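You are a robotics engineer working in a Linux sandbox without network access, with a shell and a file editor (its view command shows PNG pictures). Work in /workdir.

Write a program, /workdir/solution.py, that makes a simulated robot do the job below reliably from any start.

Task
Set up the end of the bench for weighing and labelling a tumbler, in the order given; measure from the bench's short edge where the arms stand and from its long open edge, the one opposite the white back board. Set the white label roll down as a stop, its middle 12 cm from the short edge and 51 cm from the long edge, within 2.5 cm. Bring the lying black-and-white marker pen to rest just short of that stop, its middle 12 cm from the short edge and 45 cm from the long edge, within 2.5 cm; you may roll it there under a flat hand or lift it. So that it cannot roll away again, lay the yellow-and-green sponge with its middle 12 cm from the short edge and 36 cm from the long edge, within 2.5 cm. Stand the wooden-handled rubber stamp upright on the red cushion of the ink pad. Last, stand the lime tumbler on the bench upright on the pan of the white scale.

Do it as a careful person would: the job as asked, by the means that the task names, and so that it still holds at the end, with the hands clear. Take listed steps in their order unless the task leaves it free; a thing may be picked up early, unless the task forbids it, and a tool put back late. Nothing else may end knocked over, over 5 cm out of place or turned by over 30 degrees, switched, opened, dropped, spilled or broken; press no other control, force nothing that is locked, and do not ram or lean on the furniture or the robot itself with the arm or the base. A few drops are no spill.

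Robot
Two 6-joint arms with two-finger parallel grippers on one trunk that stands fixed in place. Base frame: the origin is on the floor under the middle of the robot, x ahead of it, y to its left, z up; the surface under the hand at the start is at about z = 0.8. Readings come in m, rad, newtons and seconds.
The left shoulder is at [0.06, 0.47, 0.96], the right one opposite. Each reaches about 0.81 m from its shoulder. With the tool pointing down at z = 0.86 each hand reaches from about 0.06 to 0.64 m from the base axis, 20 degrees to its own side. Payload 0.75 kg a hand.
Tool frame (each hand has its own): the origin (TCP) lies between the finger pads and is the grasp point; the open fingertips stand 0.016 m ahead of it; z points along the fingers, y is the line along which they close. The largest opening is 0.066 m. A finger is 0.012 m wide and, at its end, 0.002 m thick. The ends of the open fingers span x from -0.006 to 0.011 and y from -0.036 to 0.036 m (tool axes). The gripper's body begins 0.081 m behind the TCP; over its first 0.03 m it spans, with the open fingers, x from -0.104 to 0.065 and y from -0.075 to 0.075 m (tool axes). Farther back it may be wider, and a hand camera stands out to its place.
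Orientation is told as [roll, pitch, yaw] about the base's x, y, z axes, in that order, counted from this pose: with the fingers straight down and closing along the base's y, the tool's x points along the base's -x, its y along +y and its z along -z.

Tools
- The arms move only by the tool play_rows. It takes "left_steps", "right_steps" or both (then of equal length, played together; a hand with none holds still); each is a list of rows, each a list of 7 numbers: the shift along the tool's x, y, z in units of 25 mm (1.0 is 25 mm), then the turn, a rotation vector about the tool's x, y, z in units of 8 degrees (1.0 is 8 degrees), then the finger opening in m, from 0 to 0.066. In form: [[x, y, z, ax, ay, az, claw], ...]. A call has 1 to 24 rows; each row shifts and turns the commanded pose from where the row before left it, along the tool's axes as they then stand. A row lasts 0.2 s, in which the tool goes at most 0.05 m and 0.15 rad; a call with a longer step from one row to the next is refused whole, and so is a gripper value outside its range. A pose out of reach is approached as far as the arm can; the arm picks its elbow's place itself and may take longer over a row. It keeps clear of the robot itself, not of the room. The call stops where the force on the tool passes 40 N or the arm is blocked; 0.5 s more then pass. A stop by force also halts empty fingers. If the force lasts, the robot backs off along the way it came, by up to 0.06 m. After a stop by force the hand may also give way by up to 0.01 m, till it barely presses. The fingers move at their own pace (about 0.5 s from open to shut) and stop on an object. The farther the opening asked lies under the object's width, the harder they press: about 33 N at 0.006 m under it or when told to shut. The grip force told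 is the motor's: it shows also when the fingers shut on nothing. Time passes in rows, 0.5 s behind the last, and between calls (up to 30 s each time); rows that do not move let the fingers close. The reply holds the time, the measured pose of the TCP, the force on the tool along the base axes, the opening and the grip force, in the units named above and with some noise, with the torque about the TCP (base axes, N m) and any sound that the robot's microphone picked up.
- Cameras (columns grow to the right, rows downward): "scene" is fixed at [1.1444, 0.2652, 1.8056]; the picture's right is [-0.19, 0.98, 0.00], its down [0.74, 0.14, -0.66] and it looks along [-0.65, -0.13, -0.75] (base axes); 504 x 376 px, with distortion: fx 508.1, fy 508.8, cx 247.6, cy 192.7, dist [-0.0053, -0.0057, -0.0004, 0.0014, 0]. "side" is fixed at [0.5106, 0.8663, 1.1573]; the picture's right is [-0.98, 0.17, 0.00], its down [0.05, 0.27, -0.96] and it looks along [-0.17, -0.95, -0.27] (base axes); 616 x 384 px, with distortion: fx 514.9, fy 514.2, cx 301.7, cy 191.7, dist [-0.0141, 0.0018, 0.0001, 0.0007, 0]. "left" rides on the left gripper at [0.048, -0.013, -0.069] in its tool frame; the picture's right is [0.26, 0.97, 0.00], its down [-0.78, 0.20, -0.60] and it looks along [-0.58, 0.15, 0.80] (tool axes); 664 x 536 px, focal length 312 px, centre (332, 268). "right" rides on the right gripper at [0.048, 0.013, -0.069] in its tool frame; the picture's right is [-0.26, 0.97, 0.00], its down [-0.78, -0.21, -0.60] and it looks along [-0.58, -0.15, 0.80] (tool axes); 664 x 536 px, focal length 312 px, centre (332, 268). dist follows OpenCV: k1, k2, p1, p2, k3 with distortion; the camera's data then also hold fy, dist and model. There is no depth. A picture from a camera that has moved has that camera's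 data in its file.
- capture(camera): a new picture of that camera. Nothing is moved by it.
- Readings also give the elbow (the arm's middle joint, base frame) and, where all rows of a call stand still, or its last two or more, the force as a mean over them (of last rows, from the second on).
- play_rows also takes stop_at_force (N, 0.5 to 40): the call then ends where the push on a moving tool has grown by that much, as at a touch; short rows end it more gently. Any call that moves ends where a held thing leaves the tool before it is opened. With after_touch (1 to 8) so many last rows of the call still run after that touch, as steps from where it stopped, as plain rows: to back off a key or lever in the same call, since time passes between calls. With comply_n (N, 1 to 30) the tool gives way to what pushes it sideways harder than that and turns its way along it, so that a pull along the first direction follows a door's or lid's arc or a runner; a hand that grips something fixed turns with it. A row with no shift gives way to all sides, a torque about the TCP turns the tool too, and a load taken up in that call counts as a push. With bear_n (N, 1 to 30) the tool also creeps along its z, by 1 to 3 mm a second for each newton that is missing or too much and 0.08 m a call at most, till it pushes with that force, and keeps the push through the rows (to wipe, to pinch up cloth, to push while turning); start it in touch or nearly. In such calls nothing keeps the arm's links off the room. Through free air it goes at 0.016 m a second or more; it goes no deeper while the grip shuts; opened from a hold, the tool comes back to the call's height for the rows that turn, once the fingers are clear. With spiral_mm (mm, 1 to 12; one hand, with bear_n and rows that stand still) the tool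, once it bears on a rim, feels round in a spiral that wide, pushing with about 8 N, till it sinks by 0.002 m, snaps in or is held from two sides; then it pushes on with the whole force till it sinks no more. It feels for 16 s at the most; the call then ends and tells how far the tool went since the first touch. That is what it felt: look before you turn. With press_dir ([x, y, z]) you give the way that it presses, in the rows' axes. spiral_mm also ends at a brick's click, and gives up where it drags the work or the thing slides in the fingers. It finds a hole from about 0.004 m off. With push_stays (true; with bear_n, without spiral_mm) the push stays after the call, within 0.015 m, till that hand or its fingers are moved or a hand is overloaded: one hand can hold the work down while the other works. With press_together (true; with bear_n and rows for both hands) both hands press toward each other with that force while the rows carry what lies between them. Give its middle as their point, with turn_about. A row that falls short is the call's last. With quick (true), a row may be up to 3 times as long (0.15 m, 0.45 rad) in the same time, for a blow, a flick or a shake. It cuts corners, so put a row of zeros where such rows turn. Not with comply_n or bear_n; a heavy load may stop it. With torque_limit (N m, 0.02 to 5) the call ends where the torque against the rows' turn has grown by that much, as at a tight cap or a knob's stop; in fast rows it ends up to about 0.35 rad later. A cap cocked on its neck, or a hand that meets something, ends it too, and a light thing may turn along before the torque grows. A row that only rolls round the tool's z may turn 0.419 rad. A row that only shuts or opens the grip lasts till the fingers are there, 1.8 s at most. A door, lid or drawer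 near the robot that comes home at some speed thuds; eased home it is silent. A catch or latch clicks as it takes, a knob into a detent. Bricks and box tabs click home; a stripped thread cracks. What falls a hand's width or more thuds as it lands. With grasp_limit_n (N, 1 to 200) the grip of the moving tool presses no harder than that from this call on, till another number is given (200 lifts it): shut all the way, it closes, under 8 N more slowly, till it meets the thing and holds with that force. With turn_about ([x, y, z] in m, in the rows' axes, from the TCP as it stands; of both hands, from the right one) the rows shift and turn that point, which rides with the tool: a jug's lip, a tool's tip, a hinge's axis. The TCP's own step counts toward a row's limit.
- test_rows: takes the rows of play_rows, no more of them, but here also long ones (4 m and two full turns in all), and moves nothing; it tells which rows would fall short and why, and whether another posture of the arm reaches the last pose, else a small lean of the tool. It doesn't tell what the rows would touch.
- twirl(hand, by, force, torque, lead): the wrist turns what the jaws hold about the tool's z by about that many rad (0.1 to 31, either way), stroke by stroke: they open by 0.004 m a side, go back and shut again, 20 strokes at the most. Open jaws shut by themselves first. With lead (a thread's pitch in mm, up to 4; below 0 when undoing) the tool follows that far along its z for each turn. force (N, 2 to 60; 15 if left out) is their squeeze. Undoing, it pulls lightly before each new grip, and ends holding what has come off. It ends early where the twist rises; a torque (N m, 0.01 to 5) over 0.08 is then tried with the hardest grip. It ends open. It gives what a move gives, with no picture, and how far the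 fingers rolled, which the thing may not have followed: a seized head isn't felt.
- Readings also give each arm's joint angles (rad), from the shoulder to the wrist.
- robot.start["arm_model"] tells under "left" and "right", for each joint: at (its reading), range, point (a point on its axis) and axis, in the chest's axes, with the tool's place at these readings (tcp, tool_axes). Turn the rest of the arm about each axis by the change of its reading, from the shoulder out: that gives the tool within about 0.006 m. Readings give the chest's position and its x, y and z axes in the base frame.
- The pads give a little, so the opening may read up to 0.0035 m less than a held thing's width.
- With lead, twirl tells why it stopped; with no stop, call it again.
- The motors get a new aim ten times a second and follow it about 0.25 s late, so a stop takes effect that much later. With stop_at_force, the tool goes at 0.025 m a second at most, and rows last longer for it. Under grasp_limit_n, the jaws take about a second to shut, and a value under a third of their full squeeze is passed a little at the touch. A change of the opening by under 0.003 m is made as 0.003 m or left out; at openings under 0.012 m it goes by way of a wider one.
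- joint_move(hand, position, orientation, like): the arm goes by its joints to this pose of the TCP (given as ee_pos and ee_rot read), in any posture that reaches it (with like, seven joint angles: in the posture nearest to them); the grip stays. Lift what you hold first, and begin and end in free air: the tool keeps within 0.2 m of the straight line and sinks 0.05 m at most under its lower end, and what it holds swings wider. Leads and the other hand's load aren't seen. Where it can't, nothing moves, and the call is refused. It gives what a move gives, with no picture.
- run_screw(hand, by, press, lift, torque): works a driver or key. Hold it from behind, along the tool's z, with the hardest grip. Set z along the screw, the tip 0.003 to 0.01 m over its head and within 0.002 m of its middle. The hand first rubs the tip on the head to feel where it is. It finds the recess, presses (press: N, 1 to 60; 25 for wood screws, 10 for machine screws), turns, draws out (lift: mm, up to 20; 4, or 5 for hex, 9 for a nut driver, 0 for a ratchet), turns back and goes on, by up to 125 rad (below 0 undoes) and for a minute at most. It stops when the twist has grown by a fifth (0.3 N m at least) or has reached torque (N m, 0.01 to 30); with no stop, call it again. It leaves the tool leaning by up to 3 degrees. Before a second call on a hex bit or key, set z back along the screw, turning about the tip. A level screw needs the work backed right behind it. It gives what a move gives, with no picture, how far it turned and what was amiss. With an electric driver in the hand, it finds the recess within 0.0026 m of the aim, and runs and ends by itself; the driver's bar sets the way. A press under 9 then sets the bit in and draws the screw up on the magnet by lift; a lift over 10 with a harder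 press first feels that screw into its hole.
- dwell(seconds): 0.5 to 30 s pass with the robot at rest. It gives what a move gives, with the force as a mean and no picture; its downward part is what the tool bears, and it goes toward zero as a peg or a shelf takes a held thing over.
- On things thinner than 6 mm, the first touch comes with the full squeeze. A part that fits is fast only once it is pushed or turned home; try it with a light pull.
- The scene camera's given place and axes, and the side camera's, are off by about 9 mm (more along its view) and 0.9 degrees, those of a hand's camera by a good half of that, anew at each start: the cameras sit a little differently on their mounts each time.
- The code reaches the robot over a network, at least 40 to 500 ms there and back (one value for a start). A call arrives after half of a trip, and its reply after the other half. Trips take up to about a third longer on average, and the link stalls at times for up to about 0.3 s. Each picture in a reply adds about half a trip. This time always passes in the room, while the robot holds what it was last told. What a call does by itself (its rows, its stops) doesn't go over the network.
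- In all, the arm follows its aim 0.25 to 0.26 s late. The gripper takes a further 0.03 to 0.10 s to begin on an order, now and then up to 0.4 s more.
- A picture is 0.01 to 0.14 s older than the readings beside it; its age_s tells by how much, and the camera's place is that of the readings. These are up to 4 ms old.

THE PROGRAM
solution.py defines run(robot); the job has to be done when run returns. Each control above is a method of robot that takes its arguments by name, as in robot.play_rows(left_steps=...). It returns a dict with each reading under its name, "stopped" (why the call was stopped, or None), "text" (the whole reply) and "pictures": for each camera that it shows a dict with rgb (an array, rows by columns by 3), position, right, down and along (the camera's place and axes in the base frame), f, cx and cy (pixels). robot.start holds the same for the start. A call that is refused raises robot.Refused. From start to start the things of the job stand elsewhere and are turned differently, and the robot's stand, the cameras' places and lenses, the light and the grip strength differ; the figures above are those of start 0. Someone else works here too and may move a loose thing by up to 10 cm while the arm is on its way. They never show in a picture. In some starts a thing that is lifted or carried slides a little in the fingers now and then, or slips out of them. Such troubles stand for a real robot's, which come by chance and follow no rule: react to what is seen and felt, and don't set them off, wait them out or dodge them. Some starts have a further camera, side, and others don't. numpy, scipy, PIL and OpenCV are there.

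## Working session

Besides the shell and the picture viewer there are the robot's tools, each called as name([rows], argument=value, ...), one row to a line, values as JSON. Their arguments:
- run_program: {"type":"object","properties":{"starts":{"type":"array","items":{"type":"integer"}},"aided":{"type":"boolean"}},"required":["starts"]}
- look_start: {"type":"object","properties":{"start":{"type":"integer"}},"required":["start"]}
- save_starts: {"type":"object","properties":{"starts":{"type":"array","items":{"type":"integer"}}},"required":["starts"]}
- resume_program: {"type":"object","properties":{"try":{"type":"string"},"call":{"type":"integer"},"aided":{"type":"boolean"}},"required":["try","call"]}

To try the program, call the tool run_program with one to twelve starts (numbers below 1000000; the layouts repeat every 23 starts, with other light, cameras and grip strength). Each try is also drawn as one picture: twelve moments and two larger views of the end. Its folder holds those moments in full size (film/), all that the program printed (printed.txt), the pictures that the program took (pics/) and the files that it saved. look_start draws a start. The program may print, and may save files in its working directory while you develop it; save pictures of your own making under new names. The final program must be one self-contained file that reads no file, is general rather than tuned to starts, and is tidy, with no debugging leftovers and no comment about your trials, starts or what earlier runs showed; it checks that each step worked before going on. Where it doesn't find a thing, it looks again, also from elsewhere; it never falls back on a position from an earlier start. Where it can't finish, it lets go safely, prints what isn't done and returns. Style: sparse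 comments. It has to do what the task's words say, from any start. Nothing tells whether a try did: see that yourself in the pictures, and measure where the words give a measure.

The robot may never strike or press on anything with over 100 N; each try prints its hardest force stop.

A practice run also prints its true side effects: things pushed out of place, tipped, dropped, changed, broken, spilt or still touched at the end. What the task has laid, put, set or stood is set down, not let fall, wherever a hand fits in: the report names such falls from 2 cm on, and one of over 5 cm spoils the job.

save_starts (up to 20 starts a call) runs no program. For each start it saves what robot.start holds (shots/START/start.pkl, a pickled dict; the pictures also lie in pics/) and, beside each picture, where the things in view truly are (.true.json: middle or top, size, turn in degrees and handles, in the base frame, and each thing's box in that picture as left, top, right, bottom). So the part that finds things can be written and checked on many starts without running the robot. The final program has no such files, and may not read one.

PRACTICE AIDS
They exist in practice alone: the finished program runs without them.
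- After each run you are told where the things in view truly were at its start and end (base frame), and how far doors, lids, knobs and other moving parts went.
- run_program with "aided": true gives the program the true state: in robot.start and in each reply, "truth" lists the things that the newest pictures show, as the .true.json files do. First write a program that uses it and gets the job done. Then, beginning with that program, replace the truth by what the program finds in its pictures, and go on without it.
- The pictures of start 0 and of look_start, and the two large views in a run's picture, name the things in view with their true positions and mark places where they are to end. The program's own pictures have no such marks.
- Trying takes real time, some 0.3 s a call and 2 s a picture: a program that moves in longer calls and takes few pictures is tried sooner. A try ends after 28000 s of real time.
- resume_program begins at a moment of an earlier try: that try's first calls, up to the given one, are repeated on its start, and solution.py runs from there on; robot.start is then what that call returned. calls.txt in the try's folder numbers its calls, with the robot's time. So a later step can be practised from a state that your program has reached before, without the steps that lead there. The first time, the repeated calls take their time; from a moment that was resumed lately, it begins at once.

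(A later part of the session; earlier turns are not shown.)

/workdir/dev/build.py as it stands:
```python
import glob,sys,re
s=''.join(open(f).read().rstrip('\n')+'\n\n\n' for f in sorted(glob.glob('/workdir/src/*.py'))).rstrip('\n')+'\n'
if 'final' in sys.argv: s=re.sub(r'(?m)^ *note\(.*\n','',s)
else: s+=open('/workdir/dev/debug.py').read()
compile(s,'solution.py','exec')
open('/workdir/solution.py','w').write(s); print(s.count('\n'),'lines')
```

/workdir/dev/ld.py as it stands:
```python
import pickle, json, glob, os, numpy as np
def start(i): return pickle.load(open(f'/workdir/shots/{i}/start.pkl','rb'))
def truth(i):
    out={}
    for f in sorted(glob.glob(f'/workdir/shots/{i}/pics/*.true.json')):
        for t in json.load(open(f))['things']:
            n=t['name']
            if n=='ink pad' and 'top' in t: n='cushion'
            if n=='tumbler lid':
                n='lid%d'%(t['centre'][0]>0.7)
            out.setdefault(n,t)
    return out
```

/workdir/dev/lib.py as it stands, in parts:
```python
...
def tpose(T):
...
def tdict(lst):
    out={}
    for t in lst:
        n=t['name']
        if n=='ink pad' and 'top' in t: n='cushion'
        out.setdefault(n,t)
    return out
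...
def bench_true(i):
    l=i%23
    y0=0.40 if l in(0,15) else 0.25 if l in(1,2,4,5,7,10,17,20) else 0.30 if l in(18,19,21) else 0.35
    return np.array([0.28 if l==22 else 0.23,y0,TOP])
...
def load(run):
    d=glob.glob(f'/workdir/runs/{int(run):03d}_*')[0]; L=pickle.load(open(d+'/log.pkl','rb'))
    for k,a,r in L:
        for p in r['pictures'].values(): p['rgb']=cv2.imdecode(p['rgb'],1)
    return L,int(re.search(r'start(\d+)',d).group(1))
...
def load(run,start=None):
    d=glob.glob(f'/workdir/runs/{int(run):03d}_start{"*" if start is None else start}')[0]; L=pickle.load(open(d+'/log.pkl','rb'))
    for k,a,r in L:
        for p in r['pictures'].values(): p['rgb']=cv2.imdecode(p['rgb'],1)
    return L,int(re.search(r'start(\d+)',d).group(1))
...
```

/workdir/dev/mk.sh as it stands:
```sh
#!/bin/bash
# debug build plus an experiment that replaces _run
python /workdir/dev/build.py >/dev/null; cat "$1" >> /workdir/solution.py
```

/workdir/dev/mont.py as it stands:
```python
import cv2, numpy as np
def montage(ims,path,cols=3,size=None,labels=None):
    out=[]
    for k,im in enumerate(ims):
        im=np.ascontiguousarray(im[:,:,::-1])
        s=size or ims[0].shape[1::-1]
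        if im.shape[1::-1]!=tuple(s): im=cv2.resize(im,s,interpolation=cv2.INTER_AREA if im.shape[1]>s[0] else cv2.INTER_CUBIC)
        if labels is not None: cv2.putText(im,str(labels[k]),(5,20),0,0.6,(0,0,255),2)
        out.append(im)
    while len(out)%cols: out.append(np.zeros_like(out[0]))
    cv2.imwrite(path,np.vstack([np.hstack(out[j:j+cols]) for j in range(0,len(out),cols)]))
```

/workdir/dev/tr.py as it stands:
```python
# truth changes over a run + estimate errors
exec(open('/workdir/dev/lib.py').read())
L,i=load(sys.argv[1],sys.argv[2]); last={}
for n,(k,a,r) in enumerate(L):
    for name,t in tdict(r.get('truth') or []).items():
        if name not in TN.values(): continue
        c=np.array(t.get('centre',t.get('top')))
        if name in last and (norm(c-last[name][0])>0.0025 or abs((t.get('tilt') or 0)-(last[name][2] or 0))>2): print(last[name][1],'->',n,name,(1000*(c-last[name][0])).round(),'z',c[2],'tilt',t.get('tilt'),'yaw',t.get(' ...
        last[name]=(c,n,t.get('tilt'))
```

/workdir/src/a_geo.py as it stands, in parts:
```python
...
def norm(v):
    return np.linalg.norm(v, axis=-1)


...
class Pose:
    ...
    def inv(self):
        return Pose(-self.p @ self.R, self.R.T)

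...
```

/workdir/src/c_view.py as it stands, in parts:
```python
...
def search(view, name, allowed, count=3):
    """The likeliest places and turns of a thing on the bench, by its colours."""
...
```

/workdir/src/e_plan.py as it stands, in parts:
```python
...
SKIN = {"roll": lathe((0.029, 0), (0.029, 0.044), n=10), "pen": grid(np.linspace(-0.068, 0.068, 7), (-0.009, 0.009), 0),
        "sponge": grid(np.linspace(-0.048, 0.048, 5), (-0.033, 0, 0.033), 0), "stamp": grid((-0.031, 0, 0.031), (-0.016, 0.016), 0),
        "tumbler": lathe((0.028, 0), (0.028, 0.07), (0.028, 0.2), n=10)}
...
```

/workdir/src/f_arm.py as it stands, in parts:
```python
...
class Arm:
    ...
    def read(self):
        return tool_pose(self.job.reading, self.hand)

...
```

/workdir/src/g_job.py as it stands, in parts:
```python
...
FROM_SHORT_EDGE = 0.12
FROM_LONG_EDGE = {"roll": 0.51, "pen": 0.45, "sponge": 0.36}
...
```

View /workdir/dev/a.png

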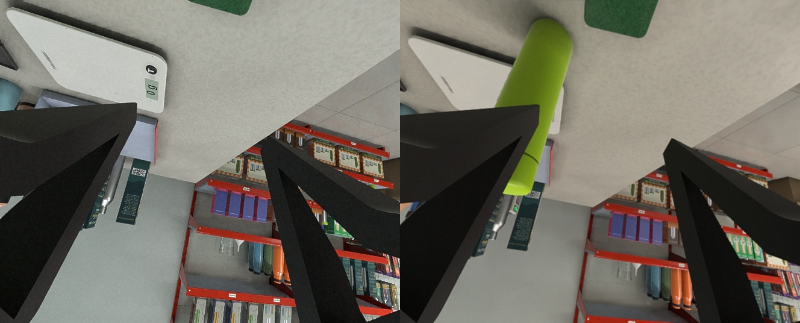

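run_program(starts=[71,72,73,74,75,76,77,78,79,80,81,82], aided=true)

```text
start 71: the program ran to its end; ended at 264 s after 151 calls; force stops 0; side effects: none; picture: runs/027_start71/film.png
truly, at the start (base frame, m): label roll middle [0.305, -0.409, 0.822], turned 64.0 degrees; marker pen middle [0.301, -0.127, 0.809], turned 0.0 degrees; sponge middle [0.457, 0.06, 0.816]; rubber stamp middle [0.507, -0.362, 0.839], turned 84.0 degrees; ink pad top [0.597, -0.386, 0.814], turned -79.0 degrees; lime travel tumbler middle [0.52, -0.164, 0.897], turned -175.0 degrees; kitchen scale pan top [0.677, -0.148, 0.818], turned 180.0 degrees; tumbler lid middle [0.52, -0.164, 0.985], turned -175.0 degrees; ink pad middle [0.633, -0.379, 0.808], turned -79.0 degrees; kitchen scale tare button middle [0.622, -0.044, 0.819], slid to -0.0 (shut 0.0, open 0.002); kitchen scale middle [0.677, -0.13, 0.809], turned 180.0 degrees; tumbler lid middle [0.852, -0.4, 0.985], turned 180.0 degrees
truly, at the end (base frame, m): label roll middle [0.353, -0.263, 0.822], turned 64.0 degrees; marker pen middle [0.352, -0.2, 0.809], turned 1.0 degrees; sponge middle [0.354, -0.112, 0.816]; rubber stamp middle [0.6, -0.387, 0.853], turned 99.0 degrees; ink pad top [0.597, -0.386, 0.814], turned -79.0 degrees; lime travel tumbler middle [0.679, -0.148, 0.915], turned -155.0 degrees; kitchen scale pan top [0.677, -0.148, 0.818], turned 180.0 degrees
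truly, parts that move: kitchen scale tare button slides from 0 (shut) to 2 (open) mm: -0 at the start, -0 to -0 on the way, -0 at the end; top drawer unit drawer slides from 0 (shut) to 455 (open) mm: 0 at the start, 0 to 0 on the way, 0 at the end; right counter flask box lid turns from 0 (shut) to 170 (open) degrees: -0 at the start, -0 to -0 on the way, -0 at the end
All five things are in place.
calls 151 pictures 56 cpu 31

start 72: the program ran to its end; ended at 303 s after 165 calls; force stops 0; side effects: none; picture: runs/027_start72/film.png
truly, at the start (base frame, m): label roll middle [0.395, -0.317, 0.822], turned 14.0 degrees; marker pen middle [0.431, 0.001, 0.809], turned 0.0 degrees; sponge middle [0.427, 0.164, 0.816]; rubber stamp middle [0.472, -0.252, 0.839], turned 116.0 degrees; ink pad top [0.655, -0.299, 0.814], turned -57.0 degrees; lime travel tumbler middle [0.491, -0.109, 0.897], turned 90.0 degrees; kitchen scale pan top [0.652, -0.048, 0.818], turned 180.0 degrees; tumbler lid middle [0.491, -0.109, 0.985], turned 90.0 degrees; kitchen scale tare button middle [0.597, 0.056, 0.819], slid to -0.0 (shut 0.0, open 0.002); kitchen scale middle [0.652, -0.03, 0.809], turned 180.0 degrees
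truly, at the end (base frame, m): label roll middle [0.35, -0.159, 0.822], turned 77.0 degrees; marker pen middle [0.353, -0.091, 0.809], turned 1.0 degrees; sponge middle [0.35, -0.007, 0.816]; rubber stamp middle [0.659, -0.298, 0.853], turned 122.0 degrees; ink pad top [0.655, -0.299, 0.814], turned -57.0 degrees; lime travel tumbler middle [0.638, -0.062, 0.915], turned 110.0 degrees; kitchen scale pan top [0.652, -0.048, 0.818], turned 180.0 degrees
truly, parts that move: kitchen scale tare button slides from 0 (shut) to 2 (open) mm: -0 at the start, -0 to -0 on the way, -0 at the end; top drawer unit drawer slides from 0 (shut) to 455 (open) mm: 0 at the start, 0 to 0 on the way, 0 at the end; right counter flask box lid turns from 0 (shut) to 170 (open) degrees: -0 at the start, -0 to -0 on the way, -0 at the end
 17 MISHAP something has moved
All five things are in place.
calls 165 pictures 61 cpu 33

start 73: the program ran to its end; ended at 341 s after 151 calls; force stops 0; side effects: none; picture: runs/027_start73/film.png
truly, at the start (base frame, m): label roll middle [0.394, -0.419, 0.822], turned 180.0 degrees; marker pen middle [0.422, -0.076, 0.809], turned 0.0 degrees; sponge middle [0.448, 0.137, 0.816]; rubber stamp middle [0.507, -0.392, 0.839], turned 149.0 degrees; ink pad top [0.63, -0.359, 0.814], turned -138.0 degrees; lime travel tumbler middle [0.47, -0.145, 0.897], turned -70.0 degrees; kitchen scale pan top [0.658, -0.148, 0.818], turned 180.0 degrees; tumbler lid middle [0.47, -0.145, 0.985], turned -70.0 degrees; kitchen scale tare button middle [0.603, -0.044, 0.819], slid to -0.0 (shut 0.0, open 0.002); ink pad middle [0.655, -0.386, 0.808], turned -138.0 degrees; kitchen scale middle [0.658, -0.13, 0.809], turned 180.0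 degrees
truly, at the end (base frame, m): label roll middle [0.351, -0.255, 0.822], turned -179.0 degrees; marker pen middle [0.355, -0.191, 0.809], turned 1.0 degrees; sponge middle [0.35, -0.109, 0.816]; rubber stamp middle [0.636, -0.358, 0.853], turned -137.0 degrees; ink pad top [0.631, -0.359, 0.814], turned -138.0 degrees; lime travel tumbler middle [0.659, -0.149, 0.915], turned -66.0 degrees; kitchen scale pan top [0.658, -0.148, 0.818], turned 180.0 degrees
truly, parts that move: kitchen scale tare button slides from 0 (shut) to 2 (open) mm: -0 at the start, -0 to -0 on the way, -0 at the end; top drawer unit drawer slides from 0 (shut) to 455 (open) mm: 0 at the start, 0 to 0 on the way, 0 at the end; right counter flask box lid turns from 0 (shut) to 170 (open) degrees: -0 at the start, -0 to -0 on the way, -0 at the end
All five things are in place.
calls 151 pictures 56 cpu 33

start 74: the program ran to its end; ended at 316 s after 155 calls; force stops 0; side effects: none; picture: runs/027_start74/film.png
truly, at the start (base frame, m): label roll middle [0.445, -0.326, 0.822], turned 51.0 degrees; bench top top [0.95, -0.24, 0.8], turned -90.0 degrees; marker pen middle [0.406, -0.102, 0.809], turned 0.0 degrees; sponge middle [0.584, 0.115, 0.816]; rubber stamp middle [0.489, -0.213, 0.839], turned -132.0 degrees; ink pad top [0.616, -0.422, 0.814], turned -15.0 degrees; lime travel tumbler middle [0.539, -0.12, 0.897], turned -90.0 degrees; kitchen scale pan top [0.664, -0.148, 0.818], turned 180.0 degrees; tumbler lid middle [0.539, -0.12, 0.985], turned -90.0 degrees; ink pad middle [0.626, -0.387, 0.808], turned -15.0 degrees; kitchen scale tare button middle [0.609, -0.044, 0.819], slid to -0.0 (shut 0.0, open 0.002); tumbler lid middle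 [0.839, -0.4, 0.985], turned 180.0 degrees
truly, at the end (base frame, m): label roll middle [0.351, -0.259, 0.822], turned 51.0 degrees; bench top top [0.95, -0.24, 0.8], turned -90.0 degrees; marker pen middle [0.353, -0.192, 0.809], turned 0.0 degrees; sponge middle [0.352, -0.108, 0.816]; rubber stamp middle [0.618, -0.425, 0.853], turned 163.0 degrees; ink pad top [0.617, -0.422, 0.814], turned -15.0 degrees; lime travel tumbler middle [0.666, -0.147, 0.915], turned -91.0 degrees; kitchen scale pan top [0.664, -0.148, 0.818], turned 180.0 degrees
truly, parts that move: kitchen scale tare button slides from 0 (shut) to 2 (open) mm: -0 at the start, -0 to -0 on the way, -0 at the end; top drawer unit drawer slides from 0 (shut) to 455 (open) mm: 0 at the start, 0 to 0 on the way, 0 at the end; right counter flask box lid turns from 0 (shut) to 170 (open) degrees: -0 at the start, -0 to -0 on the way, -0 at the end
 18 MISHAP something has moved
All five things are in place.
calls 155 pictures 59 cpu 35

start 75: the program ran to its end; ended at 274 s after 147 calls; force stops 0; side effects: none; picture: runs/027_start75/film.png
truly, at the start (base frame, m): label roll middle [0.278, -0.173, 0.822], turned 0.0 degrees; bench top top [0.95, -0.14, 0.8], turned -90.0 degrees; marker pen middle [0.378, 0.05, 0.809], turned 0.0 degrees; sponge middle [0.346, 0.211, 0.816]; rubber stamp middle [0.478, -0.329, 0.839], turned -163.0 degrees; ink pad top [0.662, -0.231, 0.814], turned -170.0 degrees; lime travel tumbler middle [0.469, -0.095, 0.897], turned 115.0 degrees; kitchen scale pan top [0.634, -0.048, 0.818], turned -180.0 degrees; tumbler lid middle [0.469, -0.095, 0.985], turned 116.0 degrees; kitchen scale tare button middle [0.579, 0.056, 0.819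], slid to -0.0 (shut 0.0, open 0.002); kitchen scale middle [0.634, -0.03, 0.809], turned -180.0 degrees
truly, at the end (base frame, m): label roll middle [0.353, -0.154, 0.822], turned -20.0 degrees; bench top top [0.95, -0.14, 0.8], turned -90.0 degrees; marker pen middle [0.354, -0.103, 0.809], turned -14.0 degrees; sponge middle [0.35, -0.015, 0.816]; rubber stamp middle [0.67, -0.226, 0.853], turned -10.0 degrees; ink pad top [0.662, -0.231, 0.814], turned -171.0 degrees; lime travel tumbler middle [0.618, -0.061, 0.915], turned 136.0 degrees; kitchen scale pan top [0.634, -0.048, 0.818], turned -180.0 degrees
truly, parts that move: kitchen scale tare button slides from 0 (shut) to 2 (open) mm: -0 at the start, -0 to -0 on the way, -0 at the end; top drawer unit drawer slides from 0 (shut) to 455 (open) mm: 0 at the start, 0 to 0 on the way, 0 at the end; right counter flask box lid turns from 0 (shut) to 170 (open) degrees: -0 at the start, -0 to -0 on the way, -0 at the end
All five things are in place.
calls 147 pictures 55 cpu 31

start 76: the program ran to its end; ended at 261 s after 148 calls; force stops 0; side effects: none; picture: runs/027_start76/film.png
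truly, at the start (base frame, m): label roll middle [0.263, -0.369, 0.822], turned 61.0 degrees; marker pen middle [0.375, -0.078, 0.809], turned 0.0 degrees; sponge middle [0.509, 0.056, 0.816]; rubber stamp middle [0.512, -0.325, 0.839], turned -24.0 degrees; ink pad top [0.713, -0.337, 0.814], turned 116.0 degrees; lime travel tumbler middle [0.502, -0.22, 0.897], turned 0.0 degrees; kitchen scale pan top [0.661, -0.148, 0.818], turned 180.0 degrees; tumbler lid middle [0.502, -0.22, 0.985], turned 0.0 degrees; kitchen scale tare button middle [0.606, -0.044, 0.819], slid to -0.0 (shut 0.0, open 0.002); ink pad middle [0.681, -0.353, 0.808], turned 116.0 degrees; tumbler lid middle [0.836, -0.4, 0.985], turned 180.0 degrees; kitchen scale middle [0.661, -0.13, 0.809], turned 180.0 degrees
truly, at the end (base frame, m): label roll middle [0.35, -0.255, 0.822], turned 60.0 degrees; marker pen middle [0.353, -0.19, 0.809], turned 0.0 degrees; sponge middle [0.353, -0.111, 0.816]; rubber stamp middle [0.72, -0.335, 0.853], turned -64.0 degrees; ink pad top [0.714, -0.337, 0.814], turned 116.0 degrees; lime travel tumbler middle [0.663, -0.149, 0.915], turned 20.0 degrees; kitchen scale pan top [0.661, -0.148, 0.818], turned 180.0 degrees
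truly, parts that move: kitchen scale tare button slides from 0 (shut) to 2 (open) mm: -0 at the start, -0 to -0 on the way, -0 at the end; top drawer unit drawer slides from 0 (shut) to 455 (open) mm: 0 at the start, 0 to 0 on the way, 0 at the end; right counter flask box lid turns from 0 (shut) to 170 (open) degrees: -0 at the start, -0 to -0 on the way, -0 at the end; middle counter flask box lid turns from 0 (shut) to 170 (open) degrees: -0 at the start, -0 to -0 on the way, -0 at the end
All five things are in place.
calls 148 pictures 57 cpu 31

start 77: the program ran to its end; ended at 291 s after 151 calls; force stops 0; side effects: none; picture: runs/027_start77/film.png
truly, at the start (base frame, m): label roll middle [0.336, -0.253, 0.822], turned 108.0 degrees; bench top top [0.95, -0.14, 0.8], turned -90.0 degrees; marker pen middle [0.459, 0.025, 0.809], turned 0.0 degrees; sponge middle [0.456, 0.177, 0.816]; rubber stamp middle [0.476, -0.262, 0.839], turned 0.0 degrees; ink pad top [0.563, -0.31, 0.814], turned -88.0 degrees; lime travel tumbler middle [0.468, -0.08, 0.897], turned 26.0 degrees; kitchen scale pan top [0.63, -0.048, 0.818], turned 180.0 degrees; tumbler lid middle [0.468, -0.08, 0.985], turned 26.0 degrees; kitchen scale tare button middle [0.575, 0.056, 0.819], slid to -0.0 (shut 0.0, open 0.002); kitchen scale middle [0.63, -0.03, 0.809], turned 180.0 degrees; ink pad middle [0.599, -0.308, 0.808], turned -88.0 degrees
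truly, at the end (base frame, m): label roll middle [0.351, -0.151, 0.822], turned 128.0 degrees; bench top top [0.95, -0.14, 0.8], turned -90.0 degrees; marker pen middle [0.352, -0.096, 0.809], turned -14.0 degrees; sponge middle [0.352, -0.004, 0.816]; rubber stamp middle [0.565, -0.309, 0.853], turned -88.0 degrees; ink pad top [0.563, -0.31, 0.814], turned -88.0 degrees; lime travel tumbler middle [0.633, -0.044, 0.915], turned 45.0 degrees; kitchen scale pan top [0.63, -0.048, 0.818], turned 180.0 degrees
truly, parts that move: kitchen scale tare button slides from 0 (shut) to 2 (open) mm: -0 at the start, -0 to -0 on the way, -0 at the end; top drawer unit drawer slides from 0 (shut) to 455 (open) mm: 0 at the start, 0 to 0 on the way, 0 at the end; right counter flask box lid turns from 0 (shut) to 170 (open) degrees: -0 at the start, -0 to -0 on the way, -0 at the end
All five things are in place.
calls 151 pictures 56 cpu 33

start 78: the program ran to its end; ended at 264 s after 146 calls; force stops 0; side effects: none; picture: runs/027_start78/film.png
truly, at the start (base frame, m): label roll middle [0.352, -0.347, 0.822], turned 118.0 degrees; marker pen middle [0.32, -0.026, 0.809], turned 0.0 degrees; sponge middle [0.352, 0.114, 0.816]; rubber stamp middle [0.38, -0.238, 0.839], turned -171.0 degrees; ink pad top [0.597, -0.298, 0.814], turned -46.0 degrees; lime travel tumbler middle [0.492, -0.043, 0.897], turned 81.0 degrees; kitchen scale pan top [0.633, -0.048, 0.818], turned 180.0 degrees; tumbler lid middle [0.492, -0.043, 0.985], turned 81.0 degrees; kitchen scale tare button middle [0.578, 0.056, 0.819], slid to -0.0 (shut 0.0, open 0.002)
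truly, at the end (base frame, m): label roll middle [0.352, -0.165, 0.822], turned 139.0 degrees; bench top top [0.95, -0.14, 0.8], turned -90.0 degrees; marker pen middle [0.353, -0.101, 0.809], turned 1.0 degrees; sponge middle [0.35, -0.008, 0.816]; rubber stamp middle [0.602, -0.3, 0.853], turned 134.0 degrees; ink pad top [0.597, -0.298, 0.814], turned -46.0 degrees; lime travel tumbler middle [0.618, -0.064, 0.915], turned 102.0 degrees; kitchen scale pan top [0.633, -0.048, 0.818], turned 180.0 degrees
truly, parts that move: kitchen scale tare button slides from 0 (shut) to 2 (open) mm: -0 at the start, -0 to -0 on the way, -0 at the end; top drawer unit drawer slides from 0 (shut) to 455 (open) mm: 0 at the start, 0 to 0 on the way, 0 at the end; right counter flask box lid turns from 0 (shut) to 170 (open) degrees: -0 at the start, -0 to -0 on the way, -0 at the end
All five things are in place.
calls 146 pictures 56 cpu 30

start 79: the program ran to its end; ended at 295 s after 155 calls; force stops 0; side effects: none; picture: runs/027_start79/film.png
truly, at the start (base frame, m): label roll middle [0.376, -0.411, 0.822], turned -46.0 degrees; marker pen middle [0.412, -0.061, 0.809], turned 0.0 degrees; sponge middle [0.574, 0.062, 0.816]; rubber stamp middle [0.462, -0.336, 0.839], turned 75.0 degrees; ink pad top [0.606, -0.327, 0.814], turned -151.0 degrees; lime travel tumbler middle [0.507, -0.173, 0.897], turned -92.0 degrees; kitchen scale pan top [0.652, -0.148, 0.818], turned -180.0 degrees; tumbler lid middle [0.507, -0.173, 0.985], turned -92.0 degrees; kitchen scale tare button middle [0.597, -0.044, 0.819], slid to -0.0 (shut 0.0, open 0.002); ink pad middle [0.624, -0.359, 0.808], turned -151.0 degrees; kitchen scale middle [0.652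, -0.13, 0.809], turned -180.0 degrees
truly, at the end (base frame, m): label roll middle [0.346, -0.253, 0.822], turned -45.0 degrees; marker pen middle [0.351, -0.186, 0.809], turned 0.0 degrees; sponge middle [0.352, -0.105, 0.816]; rubber stamp middle [0.609, -0.327, 0.853], turned 31.0 degrees; ink pad top [0.606, -0.327, 0.814], turned -151.0 degrees; lime travel tumbler middle [0.653, -0.148, 0.915], turned -109.0 degrees; kitchen scale pan top [0.652, -0.148, 0.818], turned 180.0 degrees
truly, parts that move: kitchen scale tare button slides from 0 (shut) to 2 (open) mm: -0 at the start, -0 to -0 on the way, -0 at the end; top drawer unit drawer slides from 0 (shut) to 455 (open) mm: 0 at the start, 0 to 0 on the way, 0 at the end; right counter flask box lid turns from 0 (shut) to 170 (open) degrees: -0 at the start, -0 to -0 on the way, -0 at the end
All five things are in place.
calls 155 pictures 56 cpu 31

start 80: the program ran to its end; ended at 348 s after 169 calls; force stops 0; side effects: none; picture: runs/027_start80/film.png
truly, at the start (base frame, m): label roll middle [0.409, -0.224, 0.822], turned 80.0 degrees; marker pen middle [0.428, 0.021, 0.809], turned 0.0 degrees; sponge middle [0.531, 0.263, 0.816]; rubber stamp middle [0.474, -0.129, 0.839], turned 83.0 degrees; ink pad top [0.681, -0.268, 0.814], turned 99.0 degrees; lime travel tumbler middle [0.492, -0.042, 0.897], turned -38.0 degrees; kitchen scale pan top [0.647, -0.048, 0.818], turned -180.0 degrees; tumbler lid middle [0.492, -0.042, 0.985], turned -38.0 degrees; kitchen scale tare button middle [0.592, 0.056, 0.819], slid to -0.0 (shut 0.0, open 0.002); kitchen scale middle [0.647, -0.03, 0.809], turned -180.0 degrees
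truly, at the end (base frame, m): label roll middle [0.351, -0.154, 0.822], turned 79.0 degrees; marker pen middle [0.353, -0.098, 0.809], turned -13.0 degrees; sponge middle [0.349, -0.008, 0.816]; rubber stamp middle [0.686, -0.269, 0.853], turned 79.0 degrees; ink pad top [0.681, -0.268, 0.814], turned 99.0 degrees; lime travel tumbler middle [0.635, -0.063, 0.915], turned 3.0 degrees; kitchen scale pan top [0.647, -0.048, 0.818], turned 180.0 degrees
truly, parts that move: kitchen scale tare button slides from 0 (shut) to 2 (open) mm: -0 at the start, -0 to -0 on the way, -0 at the end; top drawer unit drawer slides from 0 (shut) to 455 (open) mm: 0 at the start, 0 to 0 on the way, 0 at the end; right counter flask box lid turns from 0 (shut) to 170 (open) degrees: -0 at the start, -0 to -0 on the way, -0 at the end
124   REFUGE True [0.0, -0.0, -26.5, -0.2, 1.4, -0.0]
All five things are in place.
calls 169 pictures 61 cpu 36

start 81: the program ran to its end; ended at 265 s after 147 calls; force stops 0; side effects: none; picture: runs/027_start81/film.png
truly, at the start (base frame, m): label roll middle [0.452, -0.3, 0.822], turned -169.0 degrees; bench top top [0.95, -0.14, 0.8], turned -90.0 degrees; marker pen middle [0.413, 0.084, 0.809], turned 0.0 degrees; sponge middle [0.5, 0.274, 0.816]; rubber stamp middle [0.525, -0.101, 0.839], turned 176.0 degrees; ink pad top [0.564, -0.307, 0.814], turned -63.0 degrees; lime travel tumbler middle [0.517, 0.025, 0.897], turned 5.0 degrees; kitchen scale pan top [0.659, -0.048, 0.818], turned -180.0 degrees; tumbler lid middle [0.517, 0.025, 0.985], turned 5.0 degrees; ink pad middle [0.596, -0.291, 0.808], turned -63.0 degrees; kitchen scale tare button middle [0.604, 0.056, 0.819], slid to -0.0 (shut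 0.0, open 0.002); kitchen scale middle [0.659, -0.03, 0.809], turned -180.0 degrees
truly, at the end (base frame, m): label roll middle [0.354, -0.155, 0.822], turned 173.0 degrees; bench top top [0.95, -0.14, 0.8], turned -90.0 degrees; marker pen middle [0.355, -0.105, 0.809], turned -13.0 degrees; sponge middle [0.352, -0.008, 0.816]; rubber stamp middle [0.564, -0.309, 0.853], turned 116.0 degrees; ink pad top [0.564, -0.307, 0.814], turned -63.0 degrees; lime travel tumbler middle [0.644, -0.063, 0.915], turned 4.0 degrees; kitchen scale pan top [0.659, -0.048, 0.818], turned -180.0 degrees
truly, parts that move: kitchen scale tare button slides from 0 (shut) to 2 (open) mm: -0 at the start, -0 to -0 on the way, -0 at the end; top drawer unit drawer slides from 0 (shut) to 455 (open) mm: 0 at the start, 0 to 0 on the way, 0 at the end; right counter flask box lid turns from 0 (shut) to 170 (open) degrees: -0 at the start, -0 to -0 on the way, -0 at the end
All five things are in place.
calls 147 pictures 56 cpu 31

start 82: the program ran to its end; ended at 402 s after 209 calls; force stops 0; side effects: none; picture: runs/027_start82/film.png
truly, at the start (base frame, m): label roll middle [0.424, -0.326, 0.822], turned 44.0 degrees; marker pen middle [0.308, 0.0, 0.809], turned 0.0 degrees; sponge middle [0.572, 0.212, 0.816]; rubber stamp middle [0.481, -0.228, 0.839], turned -99.0 degrees; ink pad top [0.669, -0.302, 0.814], turned -22.0 degrees; lime travel tumbler middle [0.476, -0.115, 0.897], turned 154.0 degrees; kitchen scale pan top [0.661, -0.048, 0.818], turned 180.0 degrees; tumbler lid middle [0.476, -0.115, 0.985], turned 154.0 degrees; kitchen scale tare button middle [0.606, 0.056, 0.819], slid to -0.0 (shut 0.0, open 0.002); kitchen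 scale middle [0.661, -0.03, 0.809], turned 180.0 degrees; ink pad middle [0.683, -0.268, 0.808], turned -22.0 degrees
truly, at the end (base frame, m): label roll middle [0.354, -0.153, 0.822], turned 68.0 degrees; marker pen middle [0.353, -0.087, 0.809], turned 0.0 degrees; sponge middle [0.346, -0.011, 0.816]; rubber stamp middle [0.676, -0.299, 0.853], turned 174.0 degrees; ink pad top [0.669, -0.302, 0.814], turned -22.0 degrees; lime travel tumbler middle [0.646, -0.065, 0.915], turned 175.0 degrees; kitchen scale pan top [0.661, -0.048, 0.818], turned 180.0 degrees
truly, parts that move: kitchen scale tare button slides from 0 (shut) to 2 (open) mm: -0 at the start, -0 to -0 on the way, -0 at the end; top drawer unit drawer slides from 0 (shut) to 455 (open) mm: 0 at the start, 0 to 0 on the way, 0 at the end; right counter flask box lid turns from 0 (shut) to 170 (open) degrees: -0 at the start, -0 to -0 on the way, -0 at the end
 18 MISHAP something has moved
 31   REFUGE True [0.0, 0.0, -27.3, -0.4, 7.7, 0.0]
All five things are in place.
calls 209 pictures 77 cpu 45
```

```bash
cd /workdir && export OMP_NUM_THREADS=1 OPENBLAS_NUM_THREADS=1 && cat > dev/t33.py <<'EOF'
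# final margins from the logged truth
exec(open('/workdir/dev/lib.py').read())
rows=[]
for run in sys.argv[1:]:
  for d in sorted(glob.glob(f'/workdir/runs/{int(run):03d}_*')):
    L=pickle.load(open(d+'/log.pkl','rb')); i=int(re.search(r'start(\d+)',d).group(1)); T={}; est=None
    if 'All five' not in open(d+'/printed.txt').read(): continue
    for k,a,r in L:
        T.update(tdict(r.get('truth') or []))
        for e in r.get('est',{}).values(): est=e[0]
    tp=tpose(T); b=bench_true(i); B=Pose(*est['bench']); row=[]
    for n in FROM_LONG_EDGE:
        g=[FROM_SHORT_EDGE,-FROM_LONG_EDGE[n],0]; row+=[*(tp[n].p-b-g)[:2],*((tp[n].p-b)-B.inv()(est[n][0]))[:2]]
    m=(np.array([0.0507,0.0317])-np.abs((tp['pad'].inv()*tp['stamp'])(SKIN['stamp'])[:,:2])).min()
    rows.append(np.r_[1000*np.array(row),1000*m,i])
R=np.array(rows); np.set_printoptions(precision=1,suppress=True,linewidth=160)
print(len(R)); print('mean',R.mean(0)[:-1]); print('sd  ',R.std(0)[:-1]); print('min ',R.min(0)[:-1]); print('max ',R.max(0)[:-1])
print('worst',[round(float(norm(R[:,k:k+2]).max()),1) for k in(0,4,8)])
EOF
python dev/t33.py 22 23 27; grep -v "move \|load\|look s" runs/027_start82/notes.txt | sed -n 12,62p | cut -c1-120; python dev/tr.py 27 82 | head -22
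```

```text
32
mean [ 1.5  3.3 -0.   2.3  1.7  4.7  0.5  1.1  0.6  1.7  0.2  1.5 10.1]
sd   [1.9 4.4 0.7 2.5 2.3 5.7 0.4 2.  2.1 3.5 0.5 1.9 3.8]
min  [-4.  -8.  -1.4 -4.1 -5.  -5.  -0.4 -4.3 -4.  -5.  -0.9 -3.8  1.3]
max  [ 5.   9.   2.   6.2  5.  14.   1.5  4.9  6.   9.   1.   4.7 15.3]
worst [10.3, 14.0, 9.2]
 18 MISHAP something has moved
 20    option roll right [-60.0, 0.0, 35.0] -40.0 [0.0, 0.0, 0.0] 3.6884 0.367
 20    option stamp right [33.0, 0.0, 24.0] -25.0 [0.11, -0.64, 0.0] 2.9865 0.2377
 20 PLAN stamp right aside [33.0, 0.0, 24.0]
 23   look right ro1.4 st1.0 pa1.4 tu1.3 sc1.2  [2, 0, 1] [-3.5, -1.6, 3.9]
 26   look right ro1.4 st1.0 pa1.2 tu1.1 sc1.3  [2, 1, 0] [-3.2, -1.4, 4.3]
 29   gripped 0.0297 33.1 [-1.7417, 0.1013, -2.3007, -6.6523, 6.125, -3.4271]
 31   look right ro1.4 pa1.4 tu1.2  [1, 2, 0] [-3.2, -1.6, 4.2]
 31   held 0.0297 33.5 [1.5, 0.8, -2.5] [3.3, -6.7, -2.5]
 31   REFUGE True [0.0, 0.0, -27.3, -0.4, 7.7, 0.0]
 35   look right ro1.3 pa1.3 tu1.2  [2, 0, 0] [-3.0, -1.6, 4.1]
 35   held 0.0297 32.5 [0.3, 0.1, -0.3] [0.2, -0.2, 0.0]
 37   set [-2.2319, -1.5392, -3.397, -11.6255, 12.0504, 1.9741]
 42   look right ro1.4 st1.1 pa1.3 tu1.3 sc1.2  [3, -1, 0] [-3.2, -1.4, 4.0]
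 44    option roll right [-60.0, 0.0, 35.0] -40.0 [0.0, 0.0, 0.0] 3.5767 0.3557
 44    option stamp right [47.0, 0.0, 36.0] 50.0 [0.17, -0.24, 0.0] 3.4347 0.7073
 44 PLAN stamp right aside [47.0, 0.0, 36.0]
 46   look right ro1.4 st1.0 pa1.4 tu1.4 sc1.3  [1, 2, -2] [-3.4, -1.7, 4.3]
 48   look right ro1.3 st1.1 pa1.4 tu1.2 sc1.1  [0, 3, -2] [-3.2, -1.7, 4.6]
 52   gripped 0.0297 33.0 [0.4992, -0.4406, 0.537, -1.0951, -0.2966, -3.5305]
 54   look right pa1.4 tu1.2  [0, 4, -2] [-3.0, -1.7, 4.7]
 54   held 0.0297 32.1 [0.8, 0.2, -1.2] [0.1, -2.9, -1.4]
 58   look right sc1.2  [2, 3, 0] [-2.6, -3.4, 3.3]
 58   held 0.0297 32.2 [0.7, 0.2, -1.8] [0.3, -2.6, -1.1]
 60   set [-2.0236, -1.602, -0.9793, -19.7697, 5.3571, 4.3587]
 65   look right st1.1 sc1.3  [2, 3, 0] [-2.4, -3.5, 3.5]
 67    option roll right [-60.0, 0.0, 35.0] -40.0 [0.0, 0.0, 0.0] 3.5633 0.3548
 67 PLAN roll right  [-60.0, 0.0, 35.0]
 70   look right ro1.4 pa1.4  [7, 1, 6] [-3.1, -0.9, 3.7]
 74   look right ro1.4 pa1.4  [7, 1, 5] [-3.2, -0.5, 4.0]
 78   gripped 0.0568 32.7 [1.6224, -0.5318, -0.8337, -4.3682, -1.0927, 3.2345]
 80   look right pa1.3  [7, 1, 5] [-3.3, -0.3, 4.1]
 80   held 0.0568 32.7 [0.6, 0.2, -0.1] [0.1, 0.3, -0.0]
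 82   look right pa1.1  [8, 2, 4] [-3.0, -0.6, 4.4]
 82   held 0.0568 33.2 [0.8, 0.2, -0.3] [0.1, 0.4, -0.1]
 84   look right   [8, 3, 4] [-2.7, -1.1, 4.5]
 84   held 0.0568 32.9 [0.8, 0.2, -0.4] [0.1, 0.4, -0.0]
 87   look right   [7, 3, 4] [-2.6, -1.4, 4.3]
 87   held 0.0568 33.1 [0.8, 0.2, -0.3] [0.1, 0.4, -0.0]
 90   set [-2.3263, -1.5352, -0.7269, 0.8415, 9.1463, -9.6767]
 95   look right ro1.4 pa1.4 tu1.1  [7, 4, 4] [-2.5, -1.8, 3.8]
 97 PLACED roll [4.2837, 0.8741, 0.5143]
 97    option pen right [-1.0, -8.0, 24.0] -0.0 [0.0, 0.007, 0.0] 2.5497 0.1156
 97 PLAN pen right  [-1.0, -8.0, 24.0]
 99   look right ro1.4 pe1.2 tu1.4 sc1.3  [6, 2, 3] [-2.2, -2.8, 3.6]
102   look right pe1.0 tu1.1 sc1.2  [6, 3, 2] [-2.2, -2.7, 4.0]
105   gripped 0.0152 33.1 [1.2218, 1.2004, -0.6468, 2.4, -2.209, -2.696]
107   look right ro1.3  [6, 3, 2] [-2.4, -2.7, 4.0]
107   held 0.0152 33.4 [-0.0, -0.0, -0.0] [0.0, 0.0, 0.0]
110   look right ro1.4 tu1.1  [7, 2, 2] [-2.6, -2.2, 4.6]
110   held 0.0152 33.6 [-0.0, -0.0, -0.0] [0.0, 0.0, 0.0]
14 -> 15 label roll [99. -7.  0.] z 0.822 tilt 0 yaw 47.0
29 -> 30 rubber stamp [-1.  0. 25.] z 0.864 tilt 0 yaw -99.0
32 -> 33 rubber stamp [ 4. -1.  1.] z 0.866 tilt 8 yaw -99.0
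35 -> 36 rubber stamp [ -2.   1. -18.] z 0.848 tilt 8 yaw -99.0
36 -> 37 rubber stamp [ 4.  1. -7.] z 0.841 tilt 7 yaw -99.0
38 -> 39 rubber stamp [-3.  1. -2.] z 0.839 tilt 0 yaw -99.0
52 -> 53 rubber stamp [ 1.  0. 27.] z 0.866 tilt 0 yaw -98.0
54 -> 55 rubber stamp [-86. 337.  -4.] z 0.862 tilt 2 yaw -100.0
58 -> 59 rubber stamp [ -1.  -1. -12.] z 0.85 tilt 1 yaw -99.0
59 -> 60 rubber stamp [  2.   3. -11.] z 0.839 tilt 0 yaw -100.0
78 -> 79 label roll [ 2.  1. 25.] z 0.847 tilt 0 yaw 47.0
80 -> 81 label roll [-87.  40.   5.] z 0.852 tilt 1 yaw 54.0
82 -> 83 label roll [-61.  61.   0.] z 0.852 tilt 1 yaw 64.0
84 -> 85 label roll [-25.  76.  -3.] z 0.849 tilt 0 yaw 68.0
87 -> 88 label roll [ -1.   0. -16.] z 0.833 tilt 0 yaw 67.0
88 -> 89 label roll [-1. -1. -3.] z 0.83 tilt 1 yaw 67.0
89 -> 90 label roll [ 4.  3. -8.] z 0.822 tilt 0 yaw 68.0
104 -> 105 marker pen [ 0. -3.  0.] z 0.809 tilt 3 yaw 0.0
105 -> 106 marker pen [ 1.  2. 26.] z 0.835 tilt 4 yaw -1.0
107 -> 108 marker pen [ 40. -90.   3.] z 0.838 tilt 3 yaw 0.0
110 -> 111 marker pen [  1.   2. -18.] z 0.82 tilt 3 yaw 0.0
111 -> 112 marker pen [  2.   2. -11.] z 0.809 tilt 4 yaw 0.0
```

```bash
cd /workdir && for d in runs/02[1237]_*; do ls $d/pics | grep -q side || echo -n "$d "; done; echo; for d in shots/*; do ls $d/pics 2>/dev/null| grep -q side || echo -n "$d "; done; echo; ls shots | wc -l; grep -h "MISHAP\|REFUGE\|HANGING\|STOPPED\|FIND" runs/02[237]_*/notes.txt | awk '{$1=""; print}' | cut -c1-45 | sed 's/\[.*//' | sort | uniq -c
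```

```text
40
     25  FIND 
      4  MISHAP something has moved
      2  MISHAP the fingers did not get the sponge
      4  MISHAP the pen is not where it was
      1  MISHAP the roll slipped out of the fingers
      1  REFUGE False 
      3  REFUGE True 
      4  STOPPED stopped in row 1 (left hand): the he
     12  STOPPED stopped in row 2 (left hand): the he
      7  STOPPED stopped in row 3 (left hand): the he
      1  STOPPED stopped in row 6 (right hand): the h
```

```bash
cd /workdir && cat > dev/x5.py <<'EOF'

_run0=_run
def _run(robot):
    robot.start=dict(robot.start,pictures={c:p for c,p in robot.start['pictures'].items() if c!='side'})
    _run0(robot)
EOF
bash dev/mk.sh dev/x5.py
```

```text
(no output)
```

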